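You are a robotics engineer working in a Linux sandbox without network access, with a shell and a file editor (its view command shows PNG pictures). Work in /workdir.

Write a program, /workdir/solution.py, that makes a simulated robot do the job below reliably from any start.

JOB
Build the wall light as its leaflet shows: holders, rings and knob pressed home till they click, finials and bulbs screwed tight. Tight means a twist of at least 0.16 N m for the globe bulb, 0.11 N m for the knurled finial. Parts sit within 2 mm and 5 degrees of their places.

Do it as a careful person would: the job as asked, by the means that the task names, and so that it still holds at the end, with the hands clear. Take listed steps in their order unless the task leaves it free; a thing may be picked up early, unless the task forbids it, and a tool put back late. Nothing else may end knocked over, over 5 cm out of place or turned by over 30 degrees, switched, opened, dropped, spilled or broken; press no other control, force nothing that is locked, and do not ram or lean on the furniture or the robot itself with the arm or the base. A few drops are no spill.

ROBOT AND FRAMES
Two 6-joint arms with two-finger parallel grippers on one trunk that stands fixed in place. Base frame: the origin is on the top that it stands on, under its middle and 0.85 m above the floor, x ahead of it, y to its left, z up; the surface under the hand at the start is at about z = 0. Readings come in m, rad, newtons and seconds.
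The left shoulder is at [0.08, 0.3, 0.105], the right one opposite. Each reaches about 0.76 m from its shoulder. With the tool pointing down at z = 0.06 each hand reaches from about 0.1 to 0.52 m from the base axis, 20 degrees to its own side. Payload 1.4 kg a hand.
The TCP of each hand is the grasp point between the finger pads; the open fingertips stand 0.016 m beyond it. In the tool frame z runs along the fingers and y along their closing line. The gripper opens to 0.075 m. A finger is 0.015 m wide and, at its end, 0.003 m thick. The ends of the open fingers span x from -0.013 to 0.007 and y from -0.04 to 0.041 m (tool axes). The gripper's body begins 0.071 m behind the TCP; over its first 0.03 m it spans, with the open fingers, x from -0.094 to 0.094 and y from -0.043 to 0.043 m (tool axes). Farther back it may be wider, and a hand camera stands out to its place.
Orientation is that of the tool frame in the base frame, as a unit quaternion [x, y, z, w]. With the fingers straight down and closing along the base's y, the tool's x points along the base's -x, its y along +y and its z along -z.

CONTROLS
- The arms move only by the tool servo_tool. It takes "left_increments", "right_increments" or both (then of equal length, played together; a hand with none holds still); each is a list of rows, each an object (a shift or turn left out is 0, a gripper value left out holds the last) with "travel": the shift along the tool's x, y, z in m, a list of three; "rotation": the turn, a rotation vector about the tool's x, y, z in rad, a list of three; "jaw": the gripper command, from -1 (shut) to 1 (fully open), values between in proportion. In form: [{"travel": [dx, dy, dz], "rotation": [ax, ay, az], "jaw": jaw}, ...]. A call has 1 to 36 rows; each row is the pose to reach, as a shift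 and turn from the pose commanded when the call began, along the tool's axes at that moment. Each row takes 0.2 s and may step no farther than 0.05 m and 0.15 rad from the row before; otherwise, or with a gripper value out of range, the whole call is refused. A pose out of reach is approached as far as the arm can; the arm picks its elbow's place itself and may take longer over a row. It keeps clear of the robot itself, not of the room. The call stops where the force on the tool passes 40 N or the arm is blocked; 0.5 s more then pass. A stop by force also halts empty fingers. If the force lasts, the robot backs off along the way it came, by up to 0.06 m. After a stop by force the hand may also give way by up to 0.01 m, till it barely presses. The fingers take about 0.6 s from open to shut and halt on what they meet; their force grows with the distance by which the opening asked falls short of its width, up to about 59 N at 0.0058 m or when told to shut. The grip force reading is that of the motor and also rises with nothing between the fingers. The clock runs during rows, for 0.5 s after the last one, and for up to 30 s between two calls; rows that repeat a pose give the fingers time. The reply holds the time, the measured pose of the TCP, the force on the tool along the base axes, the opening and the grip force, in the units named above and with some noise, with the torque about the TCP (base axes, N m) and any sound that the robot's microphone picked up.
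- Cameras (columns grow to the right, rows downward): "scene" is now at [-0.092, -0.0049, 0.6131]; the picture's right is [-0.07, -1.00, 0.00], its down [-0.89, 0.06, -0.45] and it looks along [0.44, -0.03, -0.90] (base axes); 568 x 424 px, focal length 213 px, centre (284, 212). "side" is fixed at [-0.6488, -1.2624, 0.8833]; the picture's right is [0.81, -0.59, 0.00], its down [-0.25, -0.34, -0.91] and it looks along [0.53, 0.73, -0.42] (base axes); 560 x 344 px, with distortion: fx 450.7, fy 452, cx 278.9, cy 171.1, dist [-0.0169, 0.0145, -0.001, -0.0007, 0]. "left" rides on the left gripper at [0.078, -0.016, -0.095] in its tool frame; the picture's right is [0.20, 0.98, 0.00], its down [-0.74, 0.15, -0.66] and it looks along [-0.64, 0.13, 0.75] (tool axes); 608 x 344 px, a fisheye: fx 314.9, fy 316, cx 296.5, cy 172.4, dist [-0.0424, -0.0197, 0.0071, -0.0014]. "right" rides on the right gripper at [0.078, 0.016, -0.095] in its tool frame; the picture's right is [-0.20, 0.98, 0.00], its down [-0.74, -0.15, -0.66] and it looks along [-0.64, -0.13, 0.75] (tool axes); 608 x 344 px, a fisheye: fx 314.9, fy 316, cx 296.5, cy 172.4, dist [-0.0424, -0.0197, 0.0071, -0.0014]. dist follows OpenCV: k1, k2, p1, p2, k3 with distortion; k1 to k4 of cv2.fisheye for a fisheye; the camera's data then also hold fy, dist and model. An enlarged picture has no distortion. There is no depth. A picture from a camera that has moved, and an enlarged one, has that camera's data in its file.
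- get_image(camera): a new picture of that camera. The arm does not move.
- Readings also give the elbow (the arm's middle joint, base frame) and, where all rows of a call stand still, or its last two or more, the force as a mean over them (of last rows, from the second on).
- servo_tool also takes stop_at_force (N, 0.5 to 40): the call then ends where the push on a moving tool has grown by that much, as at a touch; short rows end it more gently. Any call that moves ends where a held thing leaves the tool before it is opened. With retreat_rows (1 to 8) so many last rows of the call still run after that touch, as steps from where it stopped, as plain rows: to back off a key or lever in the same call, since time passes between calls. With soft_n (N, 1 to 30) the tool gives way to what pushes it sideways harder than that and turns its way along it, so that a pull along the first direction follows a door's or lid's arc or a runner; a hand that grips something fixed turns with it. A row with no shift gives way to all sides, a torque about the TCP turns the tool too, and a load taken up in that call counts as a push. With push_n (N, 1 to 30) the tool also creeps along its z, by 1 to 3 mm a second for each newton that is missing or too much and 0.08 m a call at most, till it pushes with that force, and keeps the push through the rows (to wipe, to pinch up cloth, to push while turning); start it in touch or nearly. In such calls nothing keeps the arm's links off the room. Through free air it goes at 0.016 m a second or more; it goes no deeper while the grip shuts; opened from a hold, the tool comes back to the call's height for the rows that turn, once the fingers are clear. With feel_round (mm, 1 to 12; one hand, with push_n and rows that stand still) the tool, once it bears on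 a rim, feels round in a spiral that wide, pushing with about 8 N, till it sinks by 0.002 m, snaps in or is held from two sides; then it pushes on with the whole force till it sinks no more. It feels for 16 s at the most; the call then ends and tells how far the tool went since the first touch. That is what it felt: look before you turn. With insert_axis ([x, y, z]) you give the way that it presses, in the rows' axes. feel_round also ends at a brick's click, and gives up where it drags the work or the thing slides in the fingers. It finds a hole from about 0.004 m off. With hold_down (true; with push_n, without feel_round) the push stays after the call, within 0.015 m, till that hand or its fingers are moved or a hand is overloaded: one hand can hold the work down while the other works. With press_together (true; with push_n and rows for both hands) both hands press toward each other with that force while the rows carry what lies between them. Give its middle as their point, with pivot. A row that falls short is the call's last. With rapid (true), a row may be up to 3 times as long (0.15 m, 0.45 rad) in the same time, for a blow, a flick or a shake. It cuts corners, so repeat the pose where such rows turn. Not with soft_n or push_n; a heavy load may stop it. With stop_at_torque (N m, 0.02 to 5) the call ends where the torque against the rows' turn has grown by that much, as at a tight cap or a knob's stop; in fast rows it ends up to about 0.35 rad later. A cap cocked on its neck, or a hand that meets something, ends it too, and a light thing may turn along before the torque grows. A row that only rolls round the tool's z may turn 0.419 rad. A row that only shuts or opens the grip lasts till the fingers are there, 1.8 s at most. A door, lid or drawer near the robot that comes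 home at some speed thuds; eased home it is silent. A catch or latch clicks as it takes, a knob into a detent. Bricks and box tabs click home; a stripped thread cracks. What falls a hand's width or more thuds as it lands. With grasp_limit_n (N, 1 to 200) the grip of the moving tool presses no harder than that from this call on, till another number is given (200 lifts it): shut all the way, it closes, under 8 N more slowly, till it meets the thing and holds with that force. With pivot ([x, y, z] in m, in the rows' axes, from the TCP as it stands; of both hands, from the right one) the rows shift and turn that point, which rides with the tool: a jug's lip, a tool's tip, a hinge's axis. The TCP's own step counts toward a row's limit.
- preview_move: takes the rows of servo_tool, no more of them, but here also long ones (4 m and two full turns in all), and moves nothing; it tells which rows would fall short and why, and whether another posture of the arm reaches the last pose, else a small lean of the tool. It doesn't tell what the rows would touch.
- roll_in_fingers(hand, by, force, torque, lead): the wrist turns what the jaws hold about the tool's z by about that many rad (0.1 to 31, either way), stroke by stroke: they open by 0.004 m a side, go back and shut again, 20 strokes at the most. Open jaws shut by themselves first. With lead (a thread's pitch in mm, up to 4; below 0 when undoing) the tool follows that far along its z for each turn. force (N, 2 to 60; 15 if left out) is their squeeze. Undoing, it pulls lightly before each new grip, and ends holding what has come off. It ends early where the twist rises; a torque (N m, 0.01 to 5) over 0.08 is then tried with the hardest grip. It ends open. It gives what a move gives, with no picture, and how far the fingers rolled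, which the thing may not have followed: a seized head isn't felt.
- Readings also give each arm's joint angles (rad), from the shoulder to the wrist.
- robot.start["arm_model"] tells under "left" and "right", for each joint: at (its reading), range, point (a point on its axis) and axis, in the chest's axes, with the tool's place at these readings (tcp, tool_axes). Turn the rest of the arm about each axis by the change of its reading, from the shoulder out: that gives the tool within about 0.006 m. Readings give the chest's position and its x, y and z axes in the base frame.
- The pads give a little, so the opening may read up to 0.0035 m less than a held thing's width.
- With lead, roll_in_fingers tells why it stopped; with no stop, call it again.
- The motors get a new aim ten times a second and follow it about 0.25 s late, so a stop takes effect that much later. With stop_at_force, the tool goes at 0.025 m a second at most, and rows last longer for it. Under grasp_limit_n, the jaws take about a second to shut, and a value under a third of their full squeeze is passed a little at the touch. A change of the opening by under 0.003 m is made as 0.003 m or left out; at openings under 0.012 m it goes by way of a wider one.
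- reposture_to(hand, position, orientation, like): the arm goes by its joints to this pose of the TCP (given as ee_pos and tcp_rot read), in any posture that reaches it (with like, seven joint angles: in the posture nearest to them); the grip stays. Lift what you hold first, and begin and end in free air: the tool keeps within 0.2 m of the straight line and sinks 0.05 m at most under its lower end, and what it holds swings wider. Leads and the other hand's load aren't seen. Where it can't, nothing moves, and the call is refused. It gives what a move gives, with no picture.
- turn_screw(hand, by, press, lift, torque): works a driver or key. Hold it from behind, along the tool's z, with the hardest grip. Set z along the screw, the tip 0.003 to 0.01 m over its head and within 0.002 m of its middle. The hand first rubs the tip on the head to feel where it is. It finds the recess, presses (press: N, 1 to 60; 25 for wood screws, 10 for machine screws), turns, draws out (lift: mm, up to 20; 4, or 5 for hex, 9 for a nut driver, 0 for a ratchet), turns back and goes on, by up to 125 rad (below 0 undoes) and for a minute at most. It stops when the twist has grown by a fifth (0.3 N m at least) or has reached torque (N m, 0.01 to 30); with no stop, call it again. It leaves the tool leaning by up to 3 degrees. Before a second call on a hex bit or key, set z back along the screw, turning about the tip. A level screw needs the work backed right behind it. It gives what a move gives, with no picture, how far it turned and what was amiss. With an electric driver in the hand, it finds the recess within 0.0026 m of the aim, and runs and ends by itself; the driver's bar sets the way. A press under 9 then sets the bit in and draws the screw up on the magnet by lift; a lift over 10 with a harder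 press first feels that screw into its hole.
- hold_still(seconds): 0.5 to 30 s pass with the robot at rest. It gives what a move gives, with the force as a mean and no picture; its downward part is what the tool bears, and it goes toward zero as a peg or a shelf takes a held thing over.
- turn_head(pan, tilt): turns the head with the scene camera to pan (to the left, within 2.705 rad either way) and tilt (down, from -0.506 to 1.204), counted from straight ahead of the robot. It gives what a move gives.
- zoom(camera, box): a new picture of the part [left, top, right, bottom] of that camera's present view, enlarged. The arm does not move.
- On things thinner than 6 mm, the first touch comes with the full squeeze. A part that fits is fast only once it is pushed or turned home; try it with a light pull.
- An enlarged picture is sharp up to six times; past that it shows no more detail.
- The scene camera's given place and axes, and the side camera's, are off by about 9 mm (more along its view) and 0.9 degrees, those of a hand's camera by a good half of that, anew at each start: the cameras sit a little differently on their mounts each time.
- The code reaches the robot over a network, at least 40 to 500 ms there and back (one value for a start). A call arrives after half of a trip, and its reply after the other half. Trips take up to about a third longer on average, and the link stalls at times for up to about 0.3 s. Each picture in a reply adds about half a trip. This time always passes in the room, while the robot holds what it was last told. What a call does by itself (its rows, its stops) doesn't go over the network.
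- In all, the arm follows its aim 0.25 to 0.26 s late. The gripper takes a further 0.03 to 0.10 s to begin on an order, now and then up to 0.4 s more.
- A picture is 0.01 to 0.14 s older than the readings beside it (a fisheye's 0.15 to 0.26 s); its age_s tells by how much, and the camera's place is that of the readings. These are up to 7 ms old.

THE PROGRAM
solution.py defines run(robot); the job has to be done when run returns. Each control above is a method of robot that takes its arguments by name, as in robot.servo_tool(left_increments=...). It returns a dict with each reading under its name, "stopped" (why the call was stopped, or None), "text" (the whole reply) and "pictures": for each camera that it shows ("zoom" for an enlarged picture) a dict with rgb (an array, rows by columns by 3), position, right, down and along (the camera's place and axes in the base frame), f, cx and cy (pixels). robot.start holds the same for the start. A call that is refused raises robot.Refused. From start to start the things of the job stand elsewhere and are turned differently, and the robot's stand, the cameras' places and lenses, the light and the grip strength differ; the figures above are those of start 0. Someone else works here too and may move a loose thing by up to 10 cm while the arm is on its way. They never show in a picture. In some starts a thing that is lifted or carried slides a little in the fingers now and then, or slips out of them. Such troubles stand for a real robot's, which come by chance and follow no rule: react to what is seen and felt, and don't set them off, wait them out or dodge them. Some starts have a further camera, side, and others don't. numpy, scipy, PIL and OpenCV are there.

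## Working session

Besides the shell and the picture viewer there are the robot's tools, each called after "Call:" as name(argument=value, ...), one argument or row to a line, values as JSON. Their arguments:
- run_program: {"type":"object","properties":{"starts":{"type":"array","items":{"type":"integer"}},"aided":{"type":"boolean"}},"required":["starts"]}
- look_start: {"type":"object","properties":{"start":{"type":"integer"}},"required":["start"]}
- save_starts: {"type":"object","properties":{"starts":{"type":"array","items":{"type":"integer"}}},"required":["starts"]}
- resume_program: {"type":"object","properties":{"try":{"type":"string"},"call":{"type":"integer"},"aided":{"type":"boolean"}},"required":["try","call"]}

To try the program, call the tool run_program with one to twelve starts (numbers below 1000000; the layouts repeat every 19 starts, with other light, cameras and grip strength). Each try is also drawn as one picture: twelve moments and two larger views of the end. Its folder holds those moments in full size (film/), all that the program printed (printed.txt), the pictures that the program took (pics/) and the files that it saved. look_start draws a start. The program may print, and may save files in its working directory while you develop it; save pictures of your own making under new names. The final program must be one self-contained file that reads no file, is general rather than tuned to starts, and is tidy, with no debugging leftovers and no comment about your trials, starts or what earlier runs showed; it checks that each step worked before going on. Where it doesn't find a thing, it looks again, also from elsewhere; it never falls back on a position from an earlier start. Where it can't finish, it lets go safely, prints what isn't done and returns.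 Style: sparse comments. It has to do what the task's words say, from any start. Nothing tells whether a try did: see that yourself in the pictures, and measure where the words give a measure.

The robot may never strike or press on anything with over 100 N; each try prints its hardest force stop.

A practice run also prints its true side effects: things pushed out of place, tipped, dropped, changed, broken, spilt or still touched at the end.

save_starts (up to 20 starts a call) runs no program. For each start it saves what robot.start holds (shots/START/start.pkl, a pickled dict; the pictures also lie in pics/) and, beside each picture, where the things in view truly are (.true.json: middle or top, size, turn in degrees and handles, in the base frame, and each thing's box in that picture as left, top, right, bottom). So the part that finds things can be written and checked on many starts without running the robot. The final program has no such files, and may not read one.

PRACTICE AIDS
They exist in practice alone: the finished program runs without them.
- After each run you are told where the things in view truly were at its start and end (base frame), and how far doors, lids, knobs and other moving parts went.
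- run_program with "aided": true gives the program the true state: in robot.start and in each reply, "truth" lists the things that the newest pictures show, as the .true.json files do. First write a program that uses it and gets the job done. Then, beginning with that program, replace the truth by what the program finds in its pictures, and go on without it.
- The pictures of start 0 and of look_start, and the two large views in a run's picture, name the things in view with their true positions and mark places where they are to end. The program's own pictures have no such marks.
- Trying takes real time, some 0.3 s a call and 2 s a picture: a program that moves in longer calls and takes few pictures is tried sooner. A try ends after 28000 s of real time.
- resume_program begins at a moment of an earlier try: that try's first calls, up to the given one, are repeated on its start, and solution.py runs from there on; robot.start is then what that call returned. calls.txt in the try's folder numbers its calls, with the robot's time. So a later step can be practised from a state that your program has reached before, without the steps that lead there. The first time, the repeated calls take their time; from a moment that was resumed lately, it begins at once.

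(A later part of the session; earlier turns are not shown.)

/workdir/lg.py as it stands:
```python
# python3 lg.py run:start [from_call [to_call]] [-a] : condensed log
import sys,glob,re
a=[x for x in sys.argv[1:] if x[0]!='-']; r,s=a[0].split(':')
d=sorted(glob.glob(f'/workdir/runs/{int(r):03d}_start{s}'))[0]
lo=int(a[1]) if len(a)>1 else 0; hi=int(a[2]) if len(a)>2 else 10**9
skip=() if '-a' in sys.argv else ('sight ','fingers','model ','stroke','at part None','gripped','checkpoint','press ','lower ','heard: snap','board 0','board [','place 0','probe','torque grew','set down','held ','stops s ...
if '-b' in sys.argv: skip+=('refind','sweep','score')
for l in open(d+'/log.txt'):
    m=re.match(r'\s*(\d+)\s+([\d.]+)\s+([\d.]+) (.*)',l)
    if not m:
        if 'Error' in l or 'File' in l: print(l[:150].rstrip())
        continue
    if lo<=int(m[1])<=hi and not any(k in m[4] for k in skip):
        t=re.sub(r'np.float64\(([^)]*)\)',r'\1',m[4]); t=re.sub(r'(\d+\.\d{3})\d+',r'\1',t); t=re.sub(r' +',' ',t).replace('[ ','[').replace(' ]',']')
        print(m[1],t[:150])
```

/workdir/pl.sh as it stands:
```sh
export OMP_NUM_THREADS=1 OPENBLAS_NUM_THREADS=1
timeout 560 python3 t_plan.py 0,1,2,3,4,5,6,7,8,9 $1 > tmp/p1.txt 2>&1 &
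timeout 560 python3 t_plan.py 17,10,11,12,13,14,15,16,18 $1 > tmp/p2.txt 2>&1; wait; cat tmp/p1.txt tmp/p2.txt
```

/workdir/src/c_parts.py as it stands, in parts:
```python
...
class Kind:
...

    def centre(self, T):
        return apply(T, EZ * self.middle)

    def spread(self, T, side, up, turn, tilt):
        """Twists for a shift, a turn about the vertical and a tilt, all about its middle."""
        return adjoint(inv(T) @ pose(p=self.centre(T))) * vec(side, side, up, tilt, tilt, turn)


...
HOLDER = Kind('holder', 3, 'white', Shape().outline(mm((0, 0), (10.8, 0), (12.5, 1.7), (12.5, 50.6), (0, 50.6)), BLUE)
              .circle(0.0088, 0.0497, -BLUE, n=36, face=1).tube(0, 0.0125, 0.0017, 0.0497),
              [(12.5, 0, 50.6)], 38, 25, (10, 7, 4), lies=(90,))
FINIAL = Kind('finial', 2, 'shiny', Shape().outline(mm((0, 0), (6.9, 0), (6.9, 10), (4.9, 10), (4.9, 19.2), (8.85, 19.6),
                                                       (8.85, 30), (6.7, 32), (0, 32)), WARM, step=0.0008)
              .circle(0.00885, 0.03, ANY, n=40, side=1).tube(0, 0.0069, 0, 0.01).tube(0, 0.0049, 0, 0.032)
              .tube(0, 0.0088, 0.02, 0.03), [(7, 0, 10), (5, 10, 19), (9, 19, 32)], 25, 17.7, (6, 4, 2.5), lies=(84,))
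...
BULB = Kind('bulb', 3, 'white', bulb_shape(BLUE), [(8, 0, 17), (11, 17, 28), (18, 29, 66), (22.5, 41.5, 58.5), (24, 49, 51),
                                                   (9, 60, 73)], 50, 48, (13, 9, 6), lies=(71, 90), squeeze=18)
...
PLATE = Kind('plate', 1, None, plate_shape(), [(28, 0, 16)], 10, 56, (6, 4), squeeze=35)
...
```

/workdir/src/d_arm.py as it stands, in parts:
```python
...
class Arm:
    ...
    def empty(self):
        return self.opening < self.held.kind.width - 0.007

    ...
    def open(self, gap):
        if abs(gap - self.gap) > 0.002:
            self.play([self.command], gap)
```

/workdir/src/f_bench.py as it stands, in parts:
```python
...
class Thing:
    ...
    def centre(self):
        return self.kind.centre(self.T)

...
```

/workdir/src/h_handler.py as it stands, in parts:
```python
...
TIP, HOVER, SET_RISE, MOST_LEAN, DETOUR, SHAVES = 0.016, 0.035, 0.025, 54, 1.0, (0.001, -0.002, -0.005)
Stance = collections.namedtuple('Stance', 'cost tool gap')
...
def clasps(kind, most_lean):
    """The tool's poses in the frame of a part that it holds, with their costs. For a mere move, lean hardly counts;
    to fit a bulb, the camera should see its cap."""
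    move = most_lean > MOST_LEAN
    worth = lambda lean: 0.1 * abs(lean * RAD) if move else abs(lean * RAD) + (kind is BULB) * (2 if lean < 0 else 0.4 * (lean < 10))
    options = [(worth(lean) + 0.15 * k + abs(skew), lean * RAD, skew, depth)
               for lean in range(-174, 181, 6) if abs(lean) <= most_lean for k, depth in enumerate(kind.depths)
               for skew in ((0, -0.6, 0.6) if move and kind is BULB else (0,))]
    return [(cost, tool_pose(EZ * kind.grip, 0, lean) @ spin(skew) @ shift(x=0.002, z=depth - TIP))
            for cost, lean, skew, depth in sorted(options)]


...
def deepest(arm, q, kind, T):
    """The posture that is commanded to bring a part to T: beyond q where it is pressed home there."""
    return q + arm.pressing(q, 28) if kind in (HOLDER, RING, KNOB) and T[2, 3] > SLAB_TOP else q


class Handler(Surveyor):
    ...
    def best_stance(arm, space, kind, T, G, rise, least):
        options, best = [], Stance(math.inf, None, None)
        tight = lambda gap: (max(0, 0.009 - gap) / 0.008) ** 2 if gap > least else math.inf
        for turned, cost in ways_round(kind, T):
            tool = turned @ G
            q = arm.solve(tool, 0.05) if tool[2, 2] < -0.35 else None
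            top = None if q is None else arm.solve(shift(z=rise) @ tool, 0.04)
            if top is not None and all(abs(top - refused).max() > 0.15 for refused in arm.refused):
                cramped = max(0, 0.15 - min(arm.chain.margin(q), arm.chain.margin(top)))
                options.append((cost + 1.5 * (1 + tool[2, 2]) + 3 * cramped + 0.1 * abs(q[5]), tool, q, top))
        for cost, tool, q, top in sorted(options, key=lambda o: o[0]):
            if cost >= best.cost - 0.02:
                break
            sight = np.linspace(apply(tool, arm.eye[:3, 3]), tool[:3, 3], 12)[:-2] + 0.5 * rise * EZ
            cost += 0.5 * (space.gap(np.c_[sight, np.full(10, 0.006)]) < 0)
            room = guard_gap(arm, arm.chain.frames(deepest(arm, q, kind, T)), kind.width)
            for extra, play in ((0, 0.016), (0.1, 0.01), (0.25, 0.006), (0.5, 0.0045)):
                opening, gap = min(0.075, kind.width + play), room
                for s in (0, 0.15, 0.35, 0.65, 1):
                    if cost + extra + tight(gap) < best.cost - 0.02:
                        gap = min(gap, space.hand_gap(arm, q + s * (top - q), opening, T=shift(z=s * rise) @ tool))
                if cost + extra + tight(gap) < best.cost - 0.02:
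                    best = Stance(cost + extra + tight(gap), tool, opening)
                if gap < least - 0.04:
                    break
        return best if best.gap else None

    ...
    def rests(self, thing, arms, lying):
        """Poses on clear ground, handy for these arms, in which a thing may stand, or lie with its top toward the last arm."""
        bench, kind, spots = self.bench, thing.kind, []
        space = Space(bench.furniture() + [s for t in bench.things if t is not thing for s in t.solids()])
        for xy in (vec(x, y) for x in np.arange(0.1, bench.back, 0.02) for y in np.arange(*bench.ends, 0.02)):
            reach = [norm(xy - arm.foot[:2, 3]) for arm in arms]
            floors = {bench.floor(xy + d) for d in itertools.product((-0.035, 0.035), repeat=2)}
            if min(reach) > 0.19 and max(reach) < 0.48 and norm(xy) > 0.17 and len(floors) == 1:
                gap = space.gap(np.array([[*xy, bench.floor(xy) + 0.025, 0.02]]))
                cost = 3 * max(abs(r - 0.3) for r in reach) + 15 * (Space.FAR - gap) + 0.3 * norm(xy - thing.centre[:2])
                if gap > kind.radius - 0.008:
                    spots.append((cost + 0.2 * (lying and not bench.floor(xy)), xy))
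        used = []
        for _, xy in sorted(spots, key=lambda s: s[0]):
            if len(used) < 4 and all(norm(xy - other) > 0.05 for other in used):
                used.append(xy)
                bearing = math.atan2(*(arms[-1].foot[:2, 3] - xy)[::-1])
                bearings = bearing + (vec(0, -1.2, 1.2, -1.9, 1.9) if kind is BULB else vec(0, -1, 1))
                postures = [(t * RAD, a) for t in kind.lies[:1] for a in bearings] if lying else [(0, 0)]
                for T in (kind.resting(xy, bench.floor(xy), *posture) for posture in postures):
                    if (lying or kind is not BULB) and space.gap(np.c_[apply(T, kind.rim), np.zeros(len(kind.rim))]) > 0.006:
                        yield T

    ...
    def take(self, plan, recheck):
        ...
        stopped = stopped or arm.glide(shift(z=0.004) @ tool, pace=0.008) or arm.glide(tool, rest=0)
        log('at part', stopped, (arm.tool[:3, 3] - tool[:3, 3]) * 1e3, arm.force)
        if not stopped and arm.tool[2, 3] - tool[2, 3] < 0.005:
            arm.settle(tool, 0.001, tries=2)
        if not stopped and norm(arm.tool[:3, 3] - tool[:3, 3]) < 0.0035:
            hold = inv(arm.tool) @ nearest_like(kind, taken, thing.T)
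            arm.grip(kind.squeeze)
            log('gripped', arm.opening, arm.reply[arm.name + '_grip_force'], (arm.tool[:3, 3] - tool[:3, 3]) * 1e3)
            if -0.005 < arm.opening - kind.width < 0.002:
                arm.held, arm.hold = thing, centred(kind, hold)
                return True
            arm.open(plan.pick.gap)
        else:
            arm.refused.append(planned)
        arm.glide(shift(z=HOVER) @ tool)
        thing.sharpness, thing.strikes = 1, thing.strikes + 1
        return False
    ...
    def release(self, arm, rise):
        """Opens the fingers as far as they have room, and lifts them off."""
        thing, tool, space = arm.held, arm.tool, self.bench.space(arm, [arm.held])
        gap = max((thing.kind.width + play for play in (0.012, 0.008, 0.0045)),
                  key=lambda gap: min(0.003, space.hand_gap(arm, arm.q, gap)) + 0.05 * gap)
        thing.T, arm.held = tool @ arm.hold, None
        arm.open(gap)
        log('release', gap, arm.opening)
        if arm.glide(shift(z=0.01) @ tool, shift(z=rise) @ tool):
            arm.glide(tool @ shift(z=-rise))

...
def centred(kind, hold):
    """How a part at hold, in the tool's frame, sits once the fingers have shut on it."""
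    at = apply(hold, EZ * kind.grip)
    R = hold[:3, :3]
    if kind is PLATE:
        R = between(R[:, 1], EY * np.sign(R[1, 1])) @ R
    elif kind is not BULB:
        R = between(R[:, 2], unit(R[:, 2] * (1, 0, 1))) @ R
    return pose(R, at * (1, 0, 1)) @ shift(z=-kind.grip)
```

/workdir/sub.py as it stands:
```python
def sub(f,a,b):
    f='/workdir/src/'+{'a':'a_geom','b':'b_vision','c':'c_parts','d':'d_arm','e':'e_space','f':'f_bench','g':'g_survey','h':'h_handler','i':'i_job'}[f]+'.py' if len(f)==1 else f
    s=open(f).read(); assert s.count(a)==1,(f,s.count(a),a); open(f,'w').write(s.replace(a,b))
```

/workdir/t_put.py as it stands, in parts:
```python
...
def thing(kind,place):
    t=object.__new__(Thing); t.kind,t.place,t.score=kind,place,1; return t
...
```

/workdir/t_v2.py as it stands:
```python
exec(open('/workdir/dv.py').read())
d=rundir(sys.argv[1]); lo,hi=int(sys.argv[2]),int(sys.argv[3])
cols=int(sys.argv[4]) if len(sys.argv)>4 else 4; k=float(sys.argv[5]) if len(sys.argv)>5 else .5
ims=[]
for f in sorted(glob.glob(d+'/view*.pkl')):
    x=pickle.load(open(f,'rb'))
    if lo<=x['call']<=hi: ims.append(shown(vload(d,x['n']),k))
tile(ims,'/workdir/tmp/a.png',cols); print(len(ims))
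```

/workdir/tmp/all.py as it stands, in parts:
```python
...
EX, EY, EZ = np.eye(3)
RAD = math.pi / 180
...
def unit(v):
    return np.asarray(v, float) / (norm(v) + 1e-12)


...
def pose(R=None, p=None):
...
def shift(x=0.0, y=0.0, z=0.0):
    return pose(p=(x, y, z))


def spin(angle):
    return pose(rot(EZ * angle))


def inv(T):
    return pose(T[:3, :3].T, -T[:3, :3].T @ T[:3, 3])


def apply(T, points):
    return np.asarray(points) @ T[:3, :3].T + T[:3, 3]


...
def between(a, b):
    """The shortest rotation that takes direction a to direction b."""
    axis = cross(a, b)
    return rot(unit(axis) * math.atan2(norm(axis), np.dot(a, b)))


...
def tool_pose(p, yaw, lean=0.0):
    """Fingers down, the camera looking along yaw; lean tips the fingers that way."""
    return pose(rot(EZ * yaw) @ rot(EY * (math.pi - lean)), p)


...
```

```bash
cd /workdir && python3 lg.py 34:48 228 520 -b | cut -c1-170 | head -50
```

```text
231 release 0.037 0.036
233 DONE holder (0.08, 0.013) 0.001
233 plan plate left direct cost 0.67 [428.82 588.73 13.38] lean 6 0.25 0.066 0.32 0.066 [351.66 286.22 36.] 0.001
254 release 0.068 0.067
256 DONE plate (0.0, 0.013) 0.001
256 plan finial left cost 4.02 [270.44 635.44 13.37] lean 84 0.01 0.034 0.25 0.034 [100. 607.28 9.56] 0.001
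267 plan finial left cost 4.69 [272.82 634.82 14.55] lean 78 0.10 0.034 0.20 0.034 [100. 607.28 9.56] 0.001
278 LOST finial 0.0 [270.85 631.35 55.44]
280 fallen
280 plan finial left cost 5.19 [267.79 641.75 12.32] lean 96 0.03 0.034 0.90 0.028 [100. 607.28 9.56] 0.001
298 release 0.029 0.029
299 plan finial left cost 2.35 [99.87 606.83 9.56] lean 54 0.37 0.034 0.62 0.034 [160. 587.28 25.] 0.001
310  * preview_move None ['every row is in reach']
315 release 0.029 0.029
316 plan finial left direct cost 0.11 [160.6 590.73 25.] lean 0 0.01 0.034 0.11 0.028 [353.9 326.07 69.] 0.001
456 release 0.029 0.027
458 DONE finial (-0.04, 0.013) 5.971e-05
458 no plan finial [array([304.99, 438.57, 7.95])]
460 plan finial left cost 9.44 [304.56 438.39 9.91] lean -66 3.69 0.022 0.08 0.034 [160. 587.28 9.57] -0.005
467 plan finial left direct cost 6.93 [305.35 439.57 11.36] lean -36 3.92 0.022 1.19 0.034 [350.59 247.04 69.] -0.005
470  * preview_move None ['every row is in reach']
491 no plan finial [array([304.64, 438.16, 8.33])]
493 no plan finial [array([304.41, 438.16, 10.05])]
500  * preview_move None ['every row is in reach']
502 plan finial left cost 6.90 [322.6 444.51 9.93] lean 66 1.87 0.034 0.32 0.034 [160. 587.28 9.57] -0.002
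504 plan finial left cost 7.39 [304.48 438.59 9.28] lean -84 3.48 0.022 0.01 0.034 [160. 587.28 9.57] -0.005
511 plan finial left cost 8.34 [305.3 439.42 10.34] lean -54 3.39 0.022 0.21 0.034 [160. 587.28 9.57] -0.005
```

```bash
cd /workdir && python3 lg.py 34:48 256 280 -a | cut -c1-150; python3 lg.py 34:48 458 560 -a | grep -v "preview\|^[0-9]* board\|stroke" | cut -c1-150 | head -50; python3 t_v2.py 34:48 458 535 5 0.45
```

```text
256 board 0.68 300 [-0.04 0.02 -0.5 0.46 1.45 4.75]
256 place 0.86 220 [-0.35 -0.43 1.85 1.56 6.42 -0.02]
256 DONE plate (0.0, 0.013) 0.001
256 == checkpoint plate0 call 256
256 plan finial left cost 4.02 [270.44 635.44 13.37] lean 84 0.01 0.034 0.25 0.034 [100. 607.28 9.56] 0.001
258 refind finial [0.87, 0.87] [2.16 -0.31 1.89] [0.47 0.87 0.15] True
260 refind finial [0.91] [0.21 -0.31 -0.71] [0.48 0.87 0.1] True
264 at part None [0.68 0.79 -0.94] [0. -1.3 1.1]
267 plan finial left cost 4.69 [272.82 634.82 14.55] lean 78 0.10 0.034 0.20 0.034 [100. 607.28 9.56] 0.001
269 refind finial [0.8, 0.78] [-0.19 0.63 -1.92] [0.47 0.87 0.1] True
271 refind finial [0.88] [-0.57 -2.23 1.58] [0.48 0.87 0.09] True
275 at part None [-0.27 0.25 0.37] [0.3 1.8 1.3]
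276 gripped 0.016 28.2 [-1. -1.14 -3.22]
277  * servo_tool stopped in row 6 (left hand): the held thing left the tool; the commanded pose is now the measured one ['stopped in row 6 (left hand
278 LOST finial 0.0 [270.85 631.35 55.44]
280 fallen
280 plan finial left cost 5.19 [267.79 641.75 12.32] lean 96 0.03 0.034 0.90 0.028 [100. 607.28 9.56] 0.001
458 place 0.73 121 [0.21 0.23 0.06 -1.19 1.65 -0.]
458 DONE finial (-0.04, 0.013) 5.971e-05
458 == checkpoint finial0 call 458
458 no plan finial [array([304.99, 438.57, 7.95])]
460 refind finial [0.84, 0.83] [-0.43 -0.18 1.96] [-0.97 -0.2 0.11] True
460 plan finial left cost 9.44 [304.56 438.39 9.91] lean -66 3.69 0.022 0.08 0.034 [160. 587.28 9.57] -0.005
462 refind finial [0.85] [0.79 1.18 1.45] [-0.97 -0.2 0.12] True
466 at part None [-0.44 -0.69 9.52] [-1.4 2.3 13.7]
467 plan finial left direct cost 6.93 [305.35 439.57 11.36] lean -36 3.92 0.022 1.19 0.034 [350.59 247.04 69.] -0.005
469 refind finial [0.81, 0.82] [-1.4 -0.82 -1.37] [-0.97 -0.2 0.11] True
472 refind finial [0.81] [1.75 0.96 1.52] [-0.97 -0.21 0.1] True
477 at part None [2.58 3.62 2.98] [-0.7 0.9 3.5]
491 no plan finial [array([304.64, 438.16, 8.33])]
493 refind finial [0.77, 0.77] [-0.23 -0.01 1.72] [-0.97 -0.21 0.1] True
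493 no plan finial [array([304.41, 438.16, 10.05])]
495 refind finial [0.78, 0.78] [-0.27 0.09 1.09] [-0.97 -0.21 0.12] True
502 plan finial left cost 6.90 [322.6 444.51 9.93] lean 66 1.87 0.034 0.32 0.034 [160. 587.28 9.57] -0.002
504 refind finial [0.42, 0.81] [-18.12 -5.92 -0.66] [-0.97 -0.2 0.09] True
504 plan finial left cost 7.39 [304.48 438.59 9.28] lean -84 3.48 0.022 0.01 0.034 [160. 587.28 9.57] -0.005
506 refind finial [0.83] [0.82 0.83 1.06] [-0.97 -0.2 0.11] True
510 at part None [0.64 0.2 11.08] [1.5 1.8 15.]
511 plan finial left cost 8.34 [305.3 439.42 10.34] lean -54 3.39 0.022 0.21 0.034 [160. 587.28 9.57] -0.005
513 refind finial [0.83, 0.83] [-1.3 -0.66 -0.25] [-0.97 -0.2 0.11] True
515 refind finial [0.79] [2.27 0.25 1.07] [-0.97 -0.2 0.1] True
522 at part None [-1.4 -0.71 12.67] [-8.5 -1.5 23.3]
523 plan finial left cost 9.02 [306.27 439.01 11.15] lean -72 3.30 0.022 0.04 0.034 [160. 587.28 9.57] -0.005
525 refind finial [0.76, 0.75] [-1.91 0.04 -1.38] [-0.97 -0.19 0.11] True
527 refind finial [0.82] [0.71 0.01 1.26] [-0.97 -0.2 0.11] True
533 at part None [2.66 1.8 2.2] [-0.5 1. 1.8]
536 gripped 0.016 26.6 [1.13 1.9 0.17]
539 held finial 0.81 62 [-0.9 0. 1.34 1.38 -8.15 4.18]
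541 set down [0.45 0.41 0.95] [1. 0.7 5.1]
542 release 0.029 0.029
543 plan finial left cost 3.56 [160.47 587.69 9.57] lean -36 0.53 0.034 0.36 0.034 [160. 587.28 25.] 0.001
546 refind finial [0.8] [-0.18 1.1 3.25] [-0.27 -0.96 0.09] True
551 at part None [0.26 -0.02 0.17] [0.7 0.9 3.3]
552 gripped 0.016 29.0 [-0.22 -0.73 -1.1]
555 held finial 0.94 59 [-2.12 0.28 1.17 -0.76 -30.13 -0.5]
558 set down [0.09 0.45 -1.03] [-1.1 -0.4 1.1]
559 release 0.029 0.029
560 plan finial left direct cost 0.71 [160.1 587.74 25.] lean 0 0.01 0.034 0.10 0.034 [350.59 247.04 69.] 0.001
25
```

View /workdir/tmp/a.png

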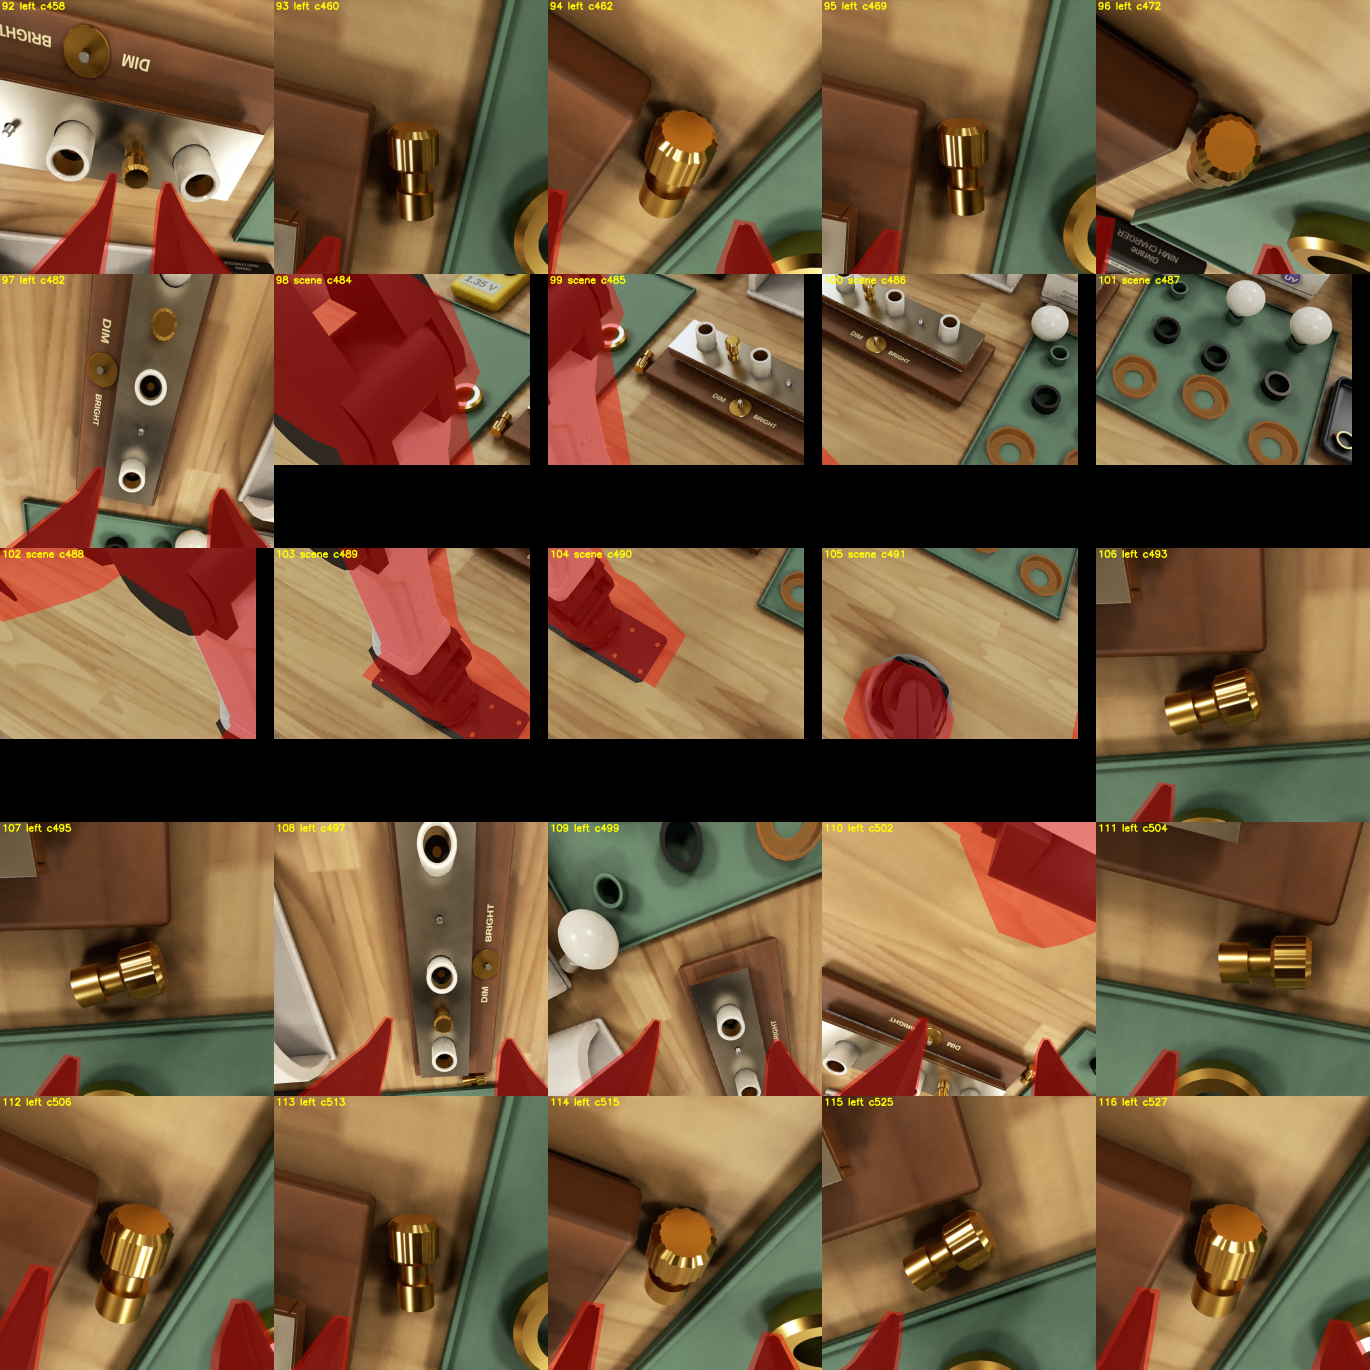

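```bash
cd /workdir && python3 - <<'E'
exec(open('sub.py').read())
sub('c','''    def centre(self, T):
        return apply(T, EZ * self.middle)
''','''    def centre(self, T):
        return apply(T, EZ * self.middle)

    def span(self, hold):
        """How wide it is between the fingers, where it is at hold in the tool's frame."""
        return self.height if abs(hold[1, 2]) > 0.9 else self.width
''')
sub('d',"return self.opening < self.held.kind.width - 0.007","return self.opening < self.held.kind.span(self.hold) - 0.007")
sub('h',"""    options = [(worth(lean) + 0.15 * k + abs(skew), lean * RAD, skew, depth)""","""    options = [(worth(lean) + 0.15 * k + abs(skew), kind.grip, lean, skew, depth)""")
sub('h',"""    return [(cost, tool_pose(EZ * kind.grip, 0, lean) @ spin(skew) @ shift(x=0.002, z=depth - TIP))
            for cost, lean, skew, depth in sorted(options)]""","""    if move and kind in (HOLDER, FINIAL):
        options += [(0.8, kind.height / 2, 90, skew * RAD, kind.depths[1]) for skew in (-90, 90)]
    return [(cost, tool_pose(EZ * grip, 0, lean * RAD) @ spin(skew) @ shift(x=0.002, z=depth - TIP))
            for cost, grip, lean, skew, depth in sorted(options)]""")
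sub('h',"""with their costs. For a mere move, lean hardly counts;
    to fit a bulb, the camera should see its cap.\"\"\"""","""with their costs. For a mere move, lean hardly counts and
    a long part may be taken by its ends; to fit a bulb, the camera should see its cap.\"\"\"""")
sub('h',"        options, best = [], Stance(math.inf, None, None)\n","        options, best, width = [], Stance(math.inf, None, None), kind.span(inv(G))\n")
sub('h',"deepest(arm, q, kind, T)), kind.width)","deepest(arm, q, kind, T)), width)")
sub('h',"min(0.075, kind.width + play), room","min(0.075, width + play), room")
sub('h',"if -0.005 < arm.opening - kind.width < 0.002:","if -0.005 < arm.opening - kind.span(hold) < 0.002:")
sub('h',"max((thing.kind.width + play for play","max((thing.kind.span(arm.hold) + play for play")
sub('h',"""    at = apply(hold, EZ * kind.grip)
    R = hold[:3, :3]
    if kind is PLATE:
        R = between(R[:, 1], EY * np.sign(R[1, 1])) @ R
    elif kind is not BULB:
        R = between(R[:, 2], unit(R[:, 2] * (1, 0, 1))) @ R
    return pose(R, at * (1, 0, 1)) @ shift(z=-kind.grip)""","""    R, endwise = hold[:3, :3], kind.span(hold) != kind.width
    grip, across = (kind.height / 2, R[:, 2]) if endwise else (kind.grip, R[:, 1])
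    if endwise or kind is PLATE:
        R = between(across, EY * np.sign(across[1])) @ R
    elif kind is not BULB:
        R = between(R[:, 2], unit(R[:, 2] * (1, 0, 1))) @ R
    return pose(R, apply(hold, EZ * grip) * (1, 0, 1)) @ shift(z=-grip)""")
sub('h',"postures = [(t * RAD, a) for t in kind.lies[:1] for a in bearings] if lying else [(0, 0)]","postures = [(t * RAD, a) for t in kind.lies[:1] or [88] * (thing.T[2, 2] < -0.5) for a in bearings] if lying else [(0, 0)]")
E
bash pl.sh holder,finial,plate
```

```text
L0 18s hol l-90:4.0 r54:2.4 l0:0.1 | hol l-96:4.2 l54:2.3 r0:0.0 | fin l-42:2.7 r0:0.1
L1 12s hol l-90:3.6 l-48:2.3 l0:0.0 | hol l-90:4.1 l-48:2.2 l0:0.0
L2 17s hol l84:3.9 l54:2.3 l0:0.0 | hol l84:5.0 l-48:2.8 l0:0.1 | fin l-84:4.4 l-42:2.3 l0:0.0
L3 12s hol l-96:3.6 l-48:2.3 l0:0.0
L4 11s fin l-84:4.6 l-42:2.2 l0:0.0
L5 15s hol l84:3.8 l54:2.3 l0:0.0 | fin l84:4.0 l54:2.4 l0:0.1
L6 11s hol l90:4.1 l54:2.3 l0:0.0 | fin l-72:4.9 l-42:2.2 l0:0.0
L7 18s hol l84:3.8 l-48:2.4 l0:0.0 | fin l90:3.9 l54:2.3 l0:0.0 | fin l-90:4.2 l-42:2.3 l0:0.0
L8 24s hol l-90:3.6 l-48:2.4 l0:0.0 | hol l-90:3.5 l-48:2.2 l0:0.0 | hol l84:3.8 l-48:2.4 l0:0.0 | fin l84:4.2 l-42:2.4 l0:0.1
L9 5s 
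L17 20s hol l-90:3.6 l-48:2.2 l0:0.0 | pla l0:1.5(-2) | fin l-84:3.5 l-48:2.3 l0:0.0
L10 19s hol l90:3.8 l-48:2.4 l0:0.0 | fin l84:4.1 l54:2.4 l0:0.1 | fin l90:6.8(-2) l-42:2.3 l0:0.1
L11 7s 
L12 7s hol l84:4.1 l-48:2.4 l0:0.0
L13 25s MISSING finial | hol l-90:3.6 l-42:2.3 l0:0.0 | hol l84:3.9 l54:2.4 l0:0.0 | fin l-84:3.7 l-42:2.2 l0:0.0 | fin l78:5.7 l54:2.3 l0:0.0
L14 11s fin l-66:5.6 l-42:2.3 l0:0.0
L15 20s hol l-48:4.0[9s] l0:0.0 | hol l90:4.6[8s] l-42:2.5 l0:0.1
L16 8s hol l84:3.8 l-48:2.4 l0:0.0 | NOPLAN plate  [[424, 278, 11]]
L18 12s hol l84:3.8 l-48:2.4 l0:0.0 | fin l78:4.1 l54:2.3 l0:0.0
```

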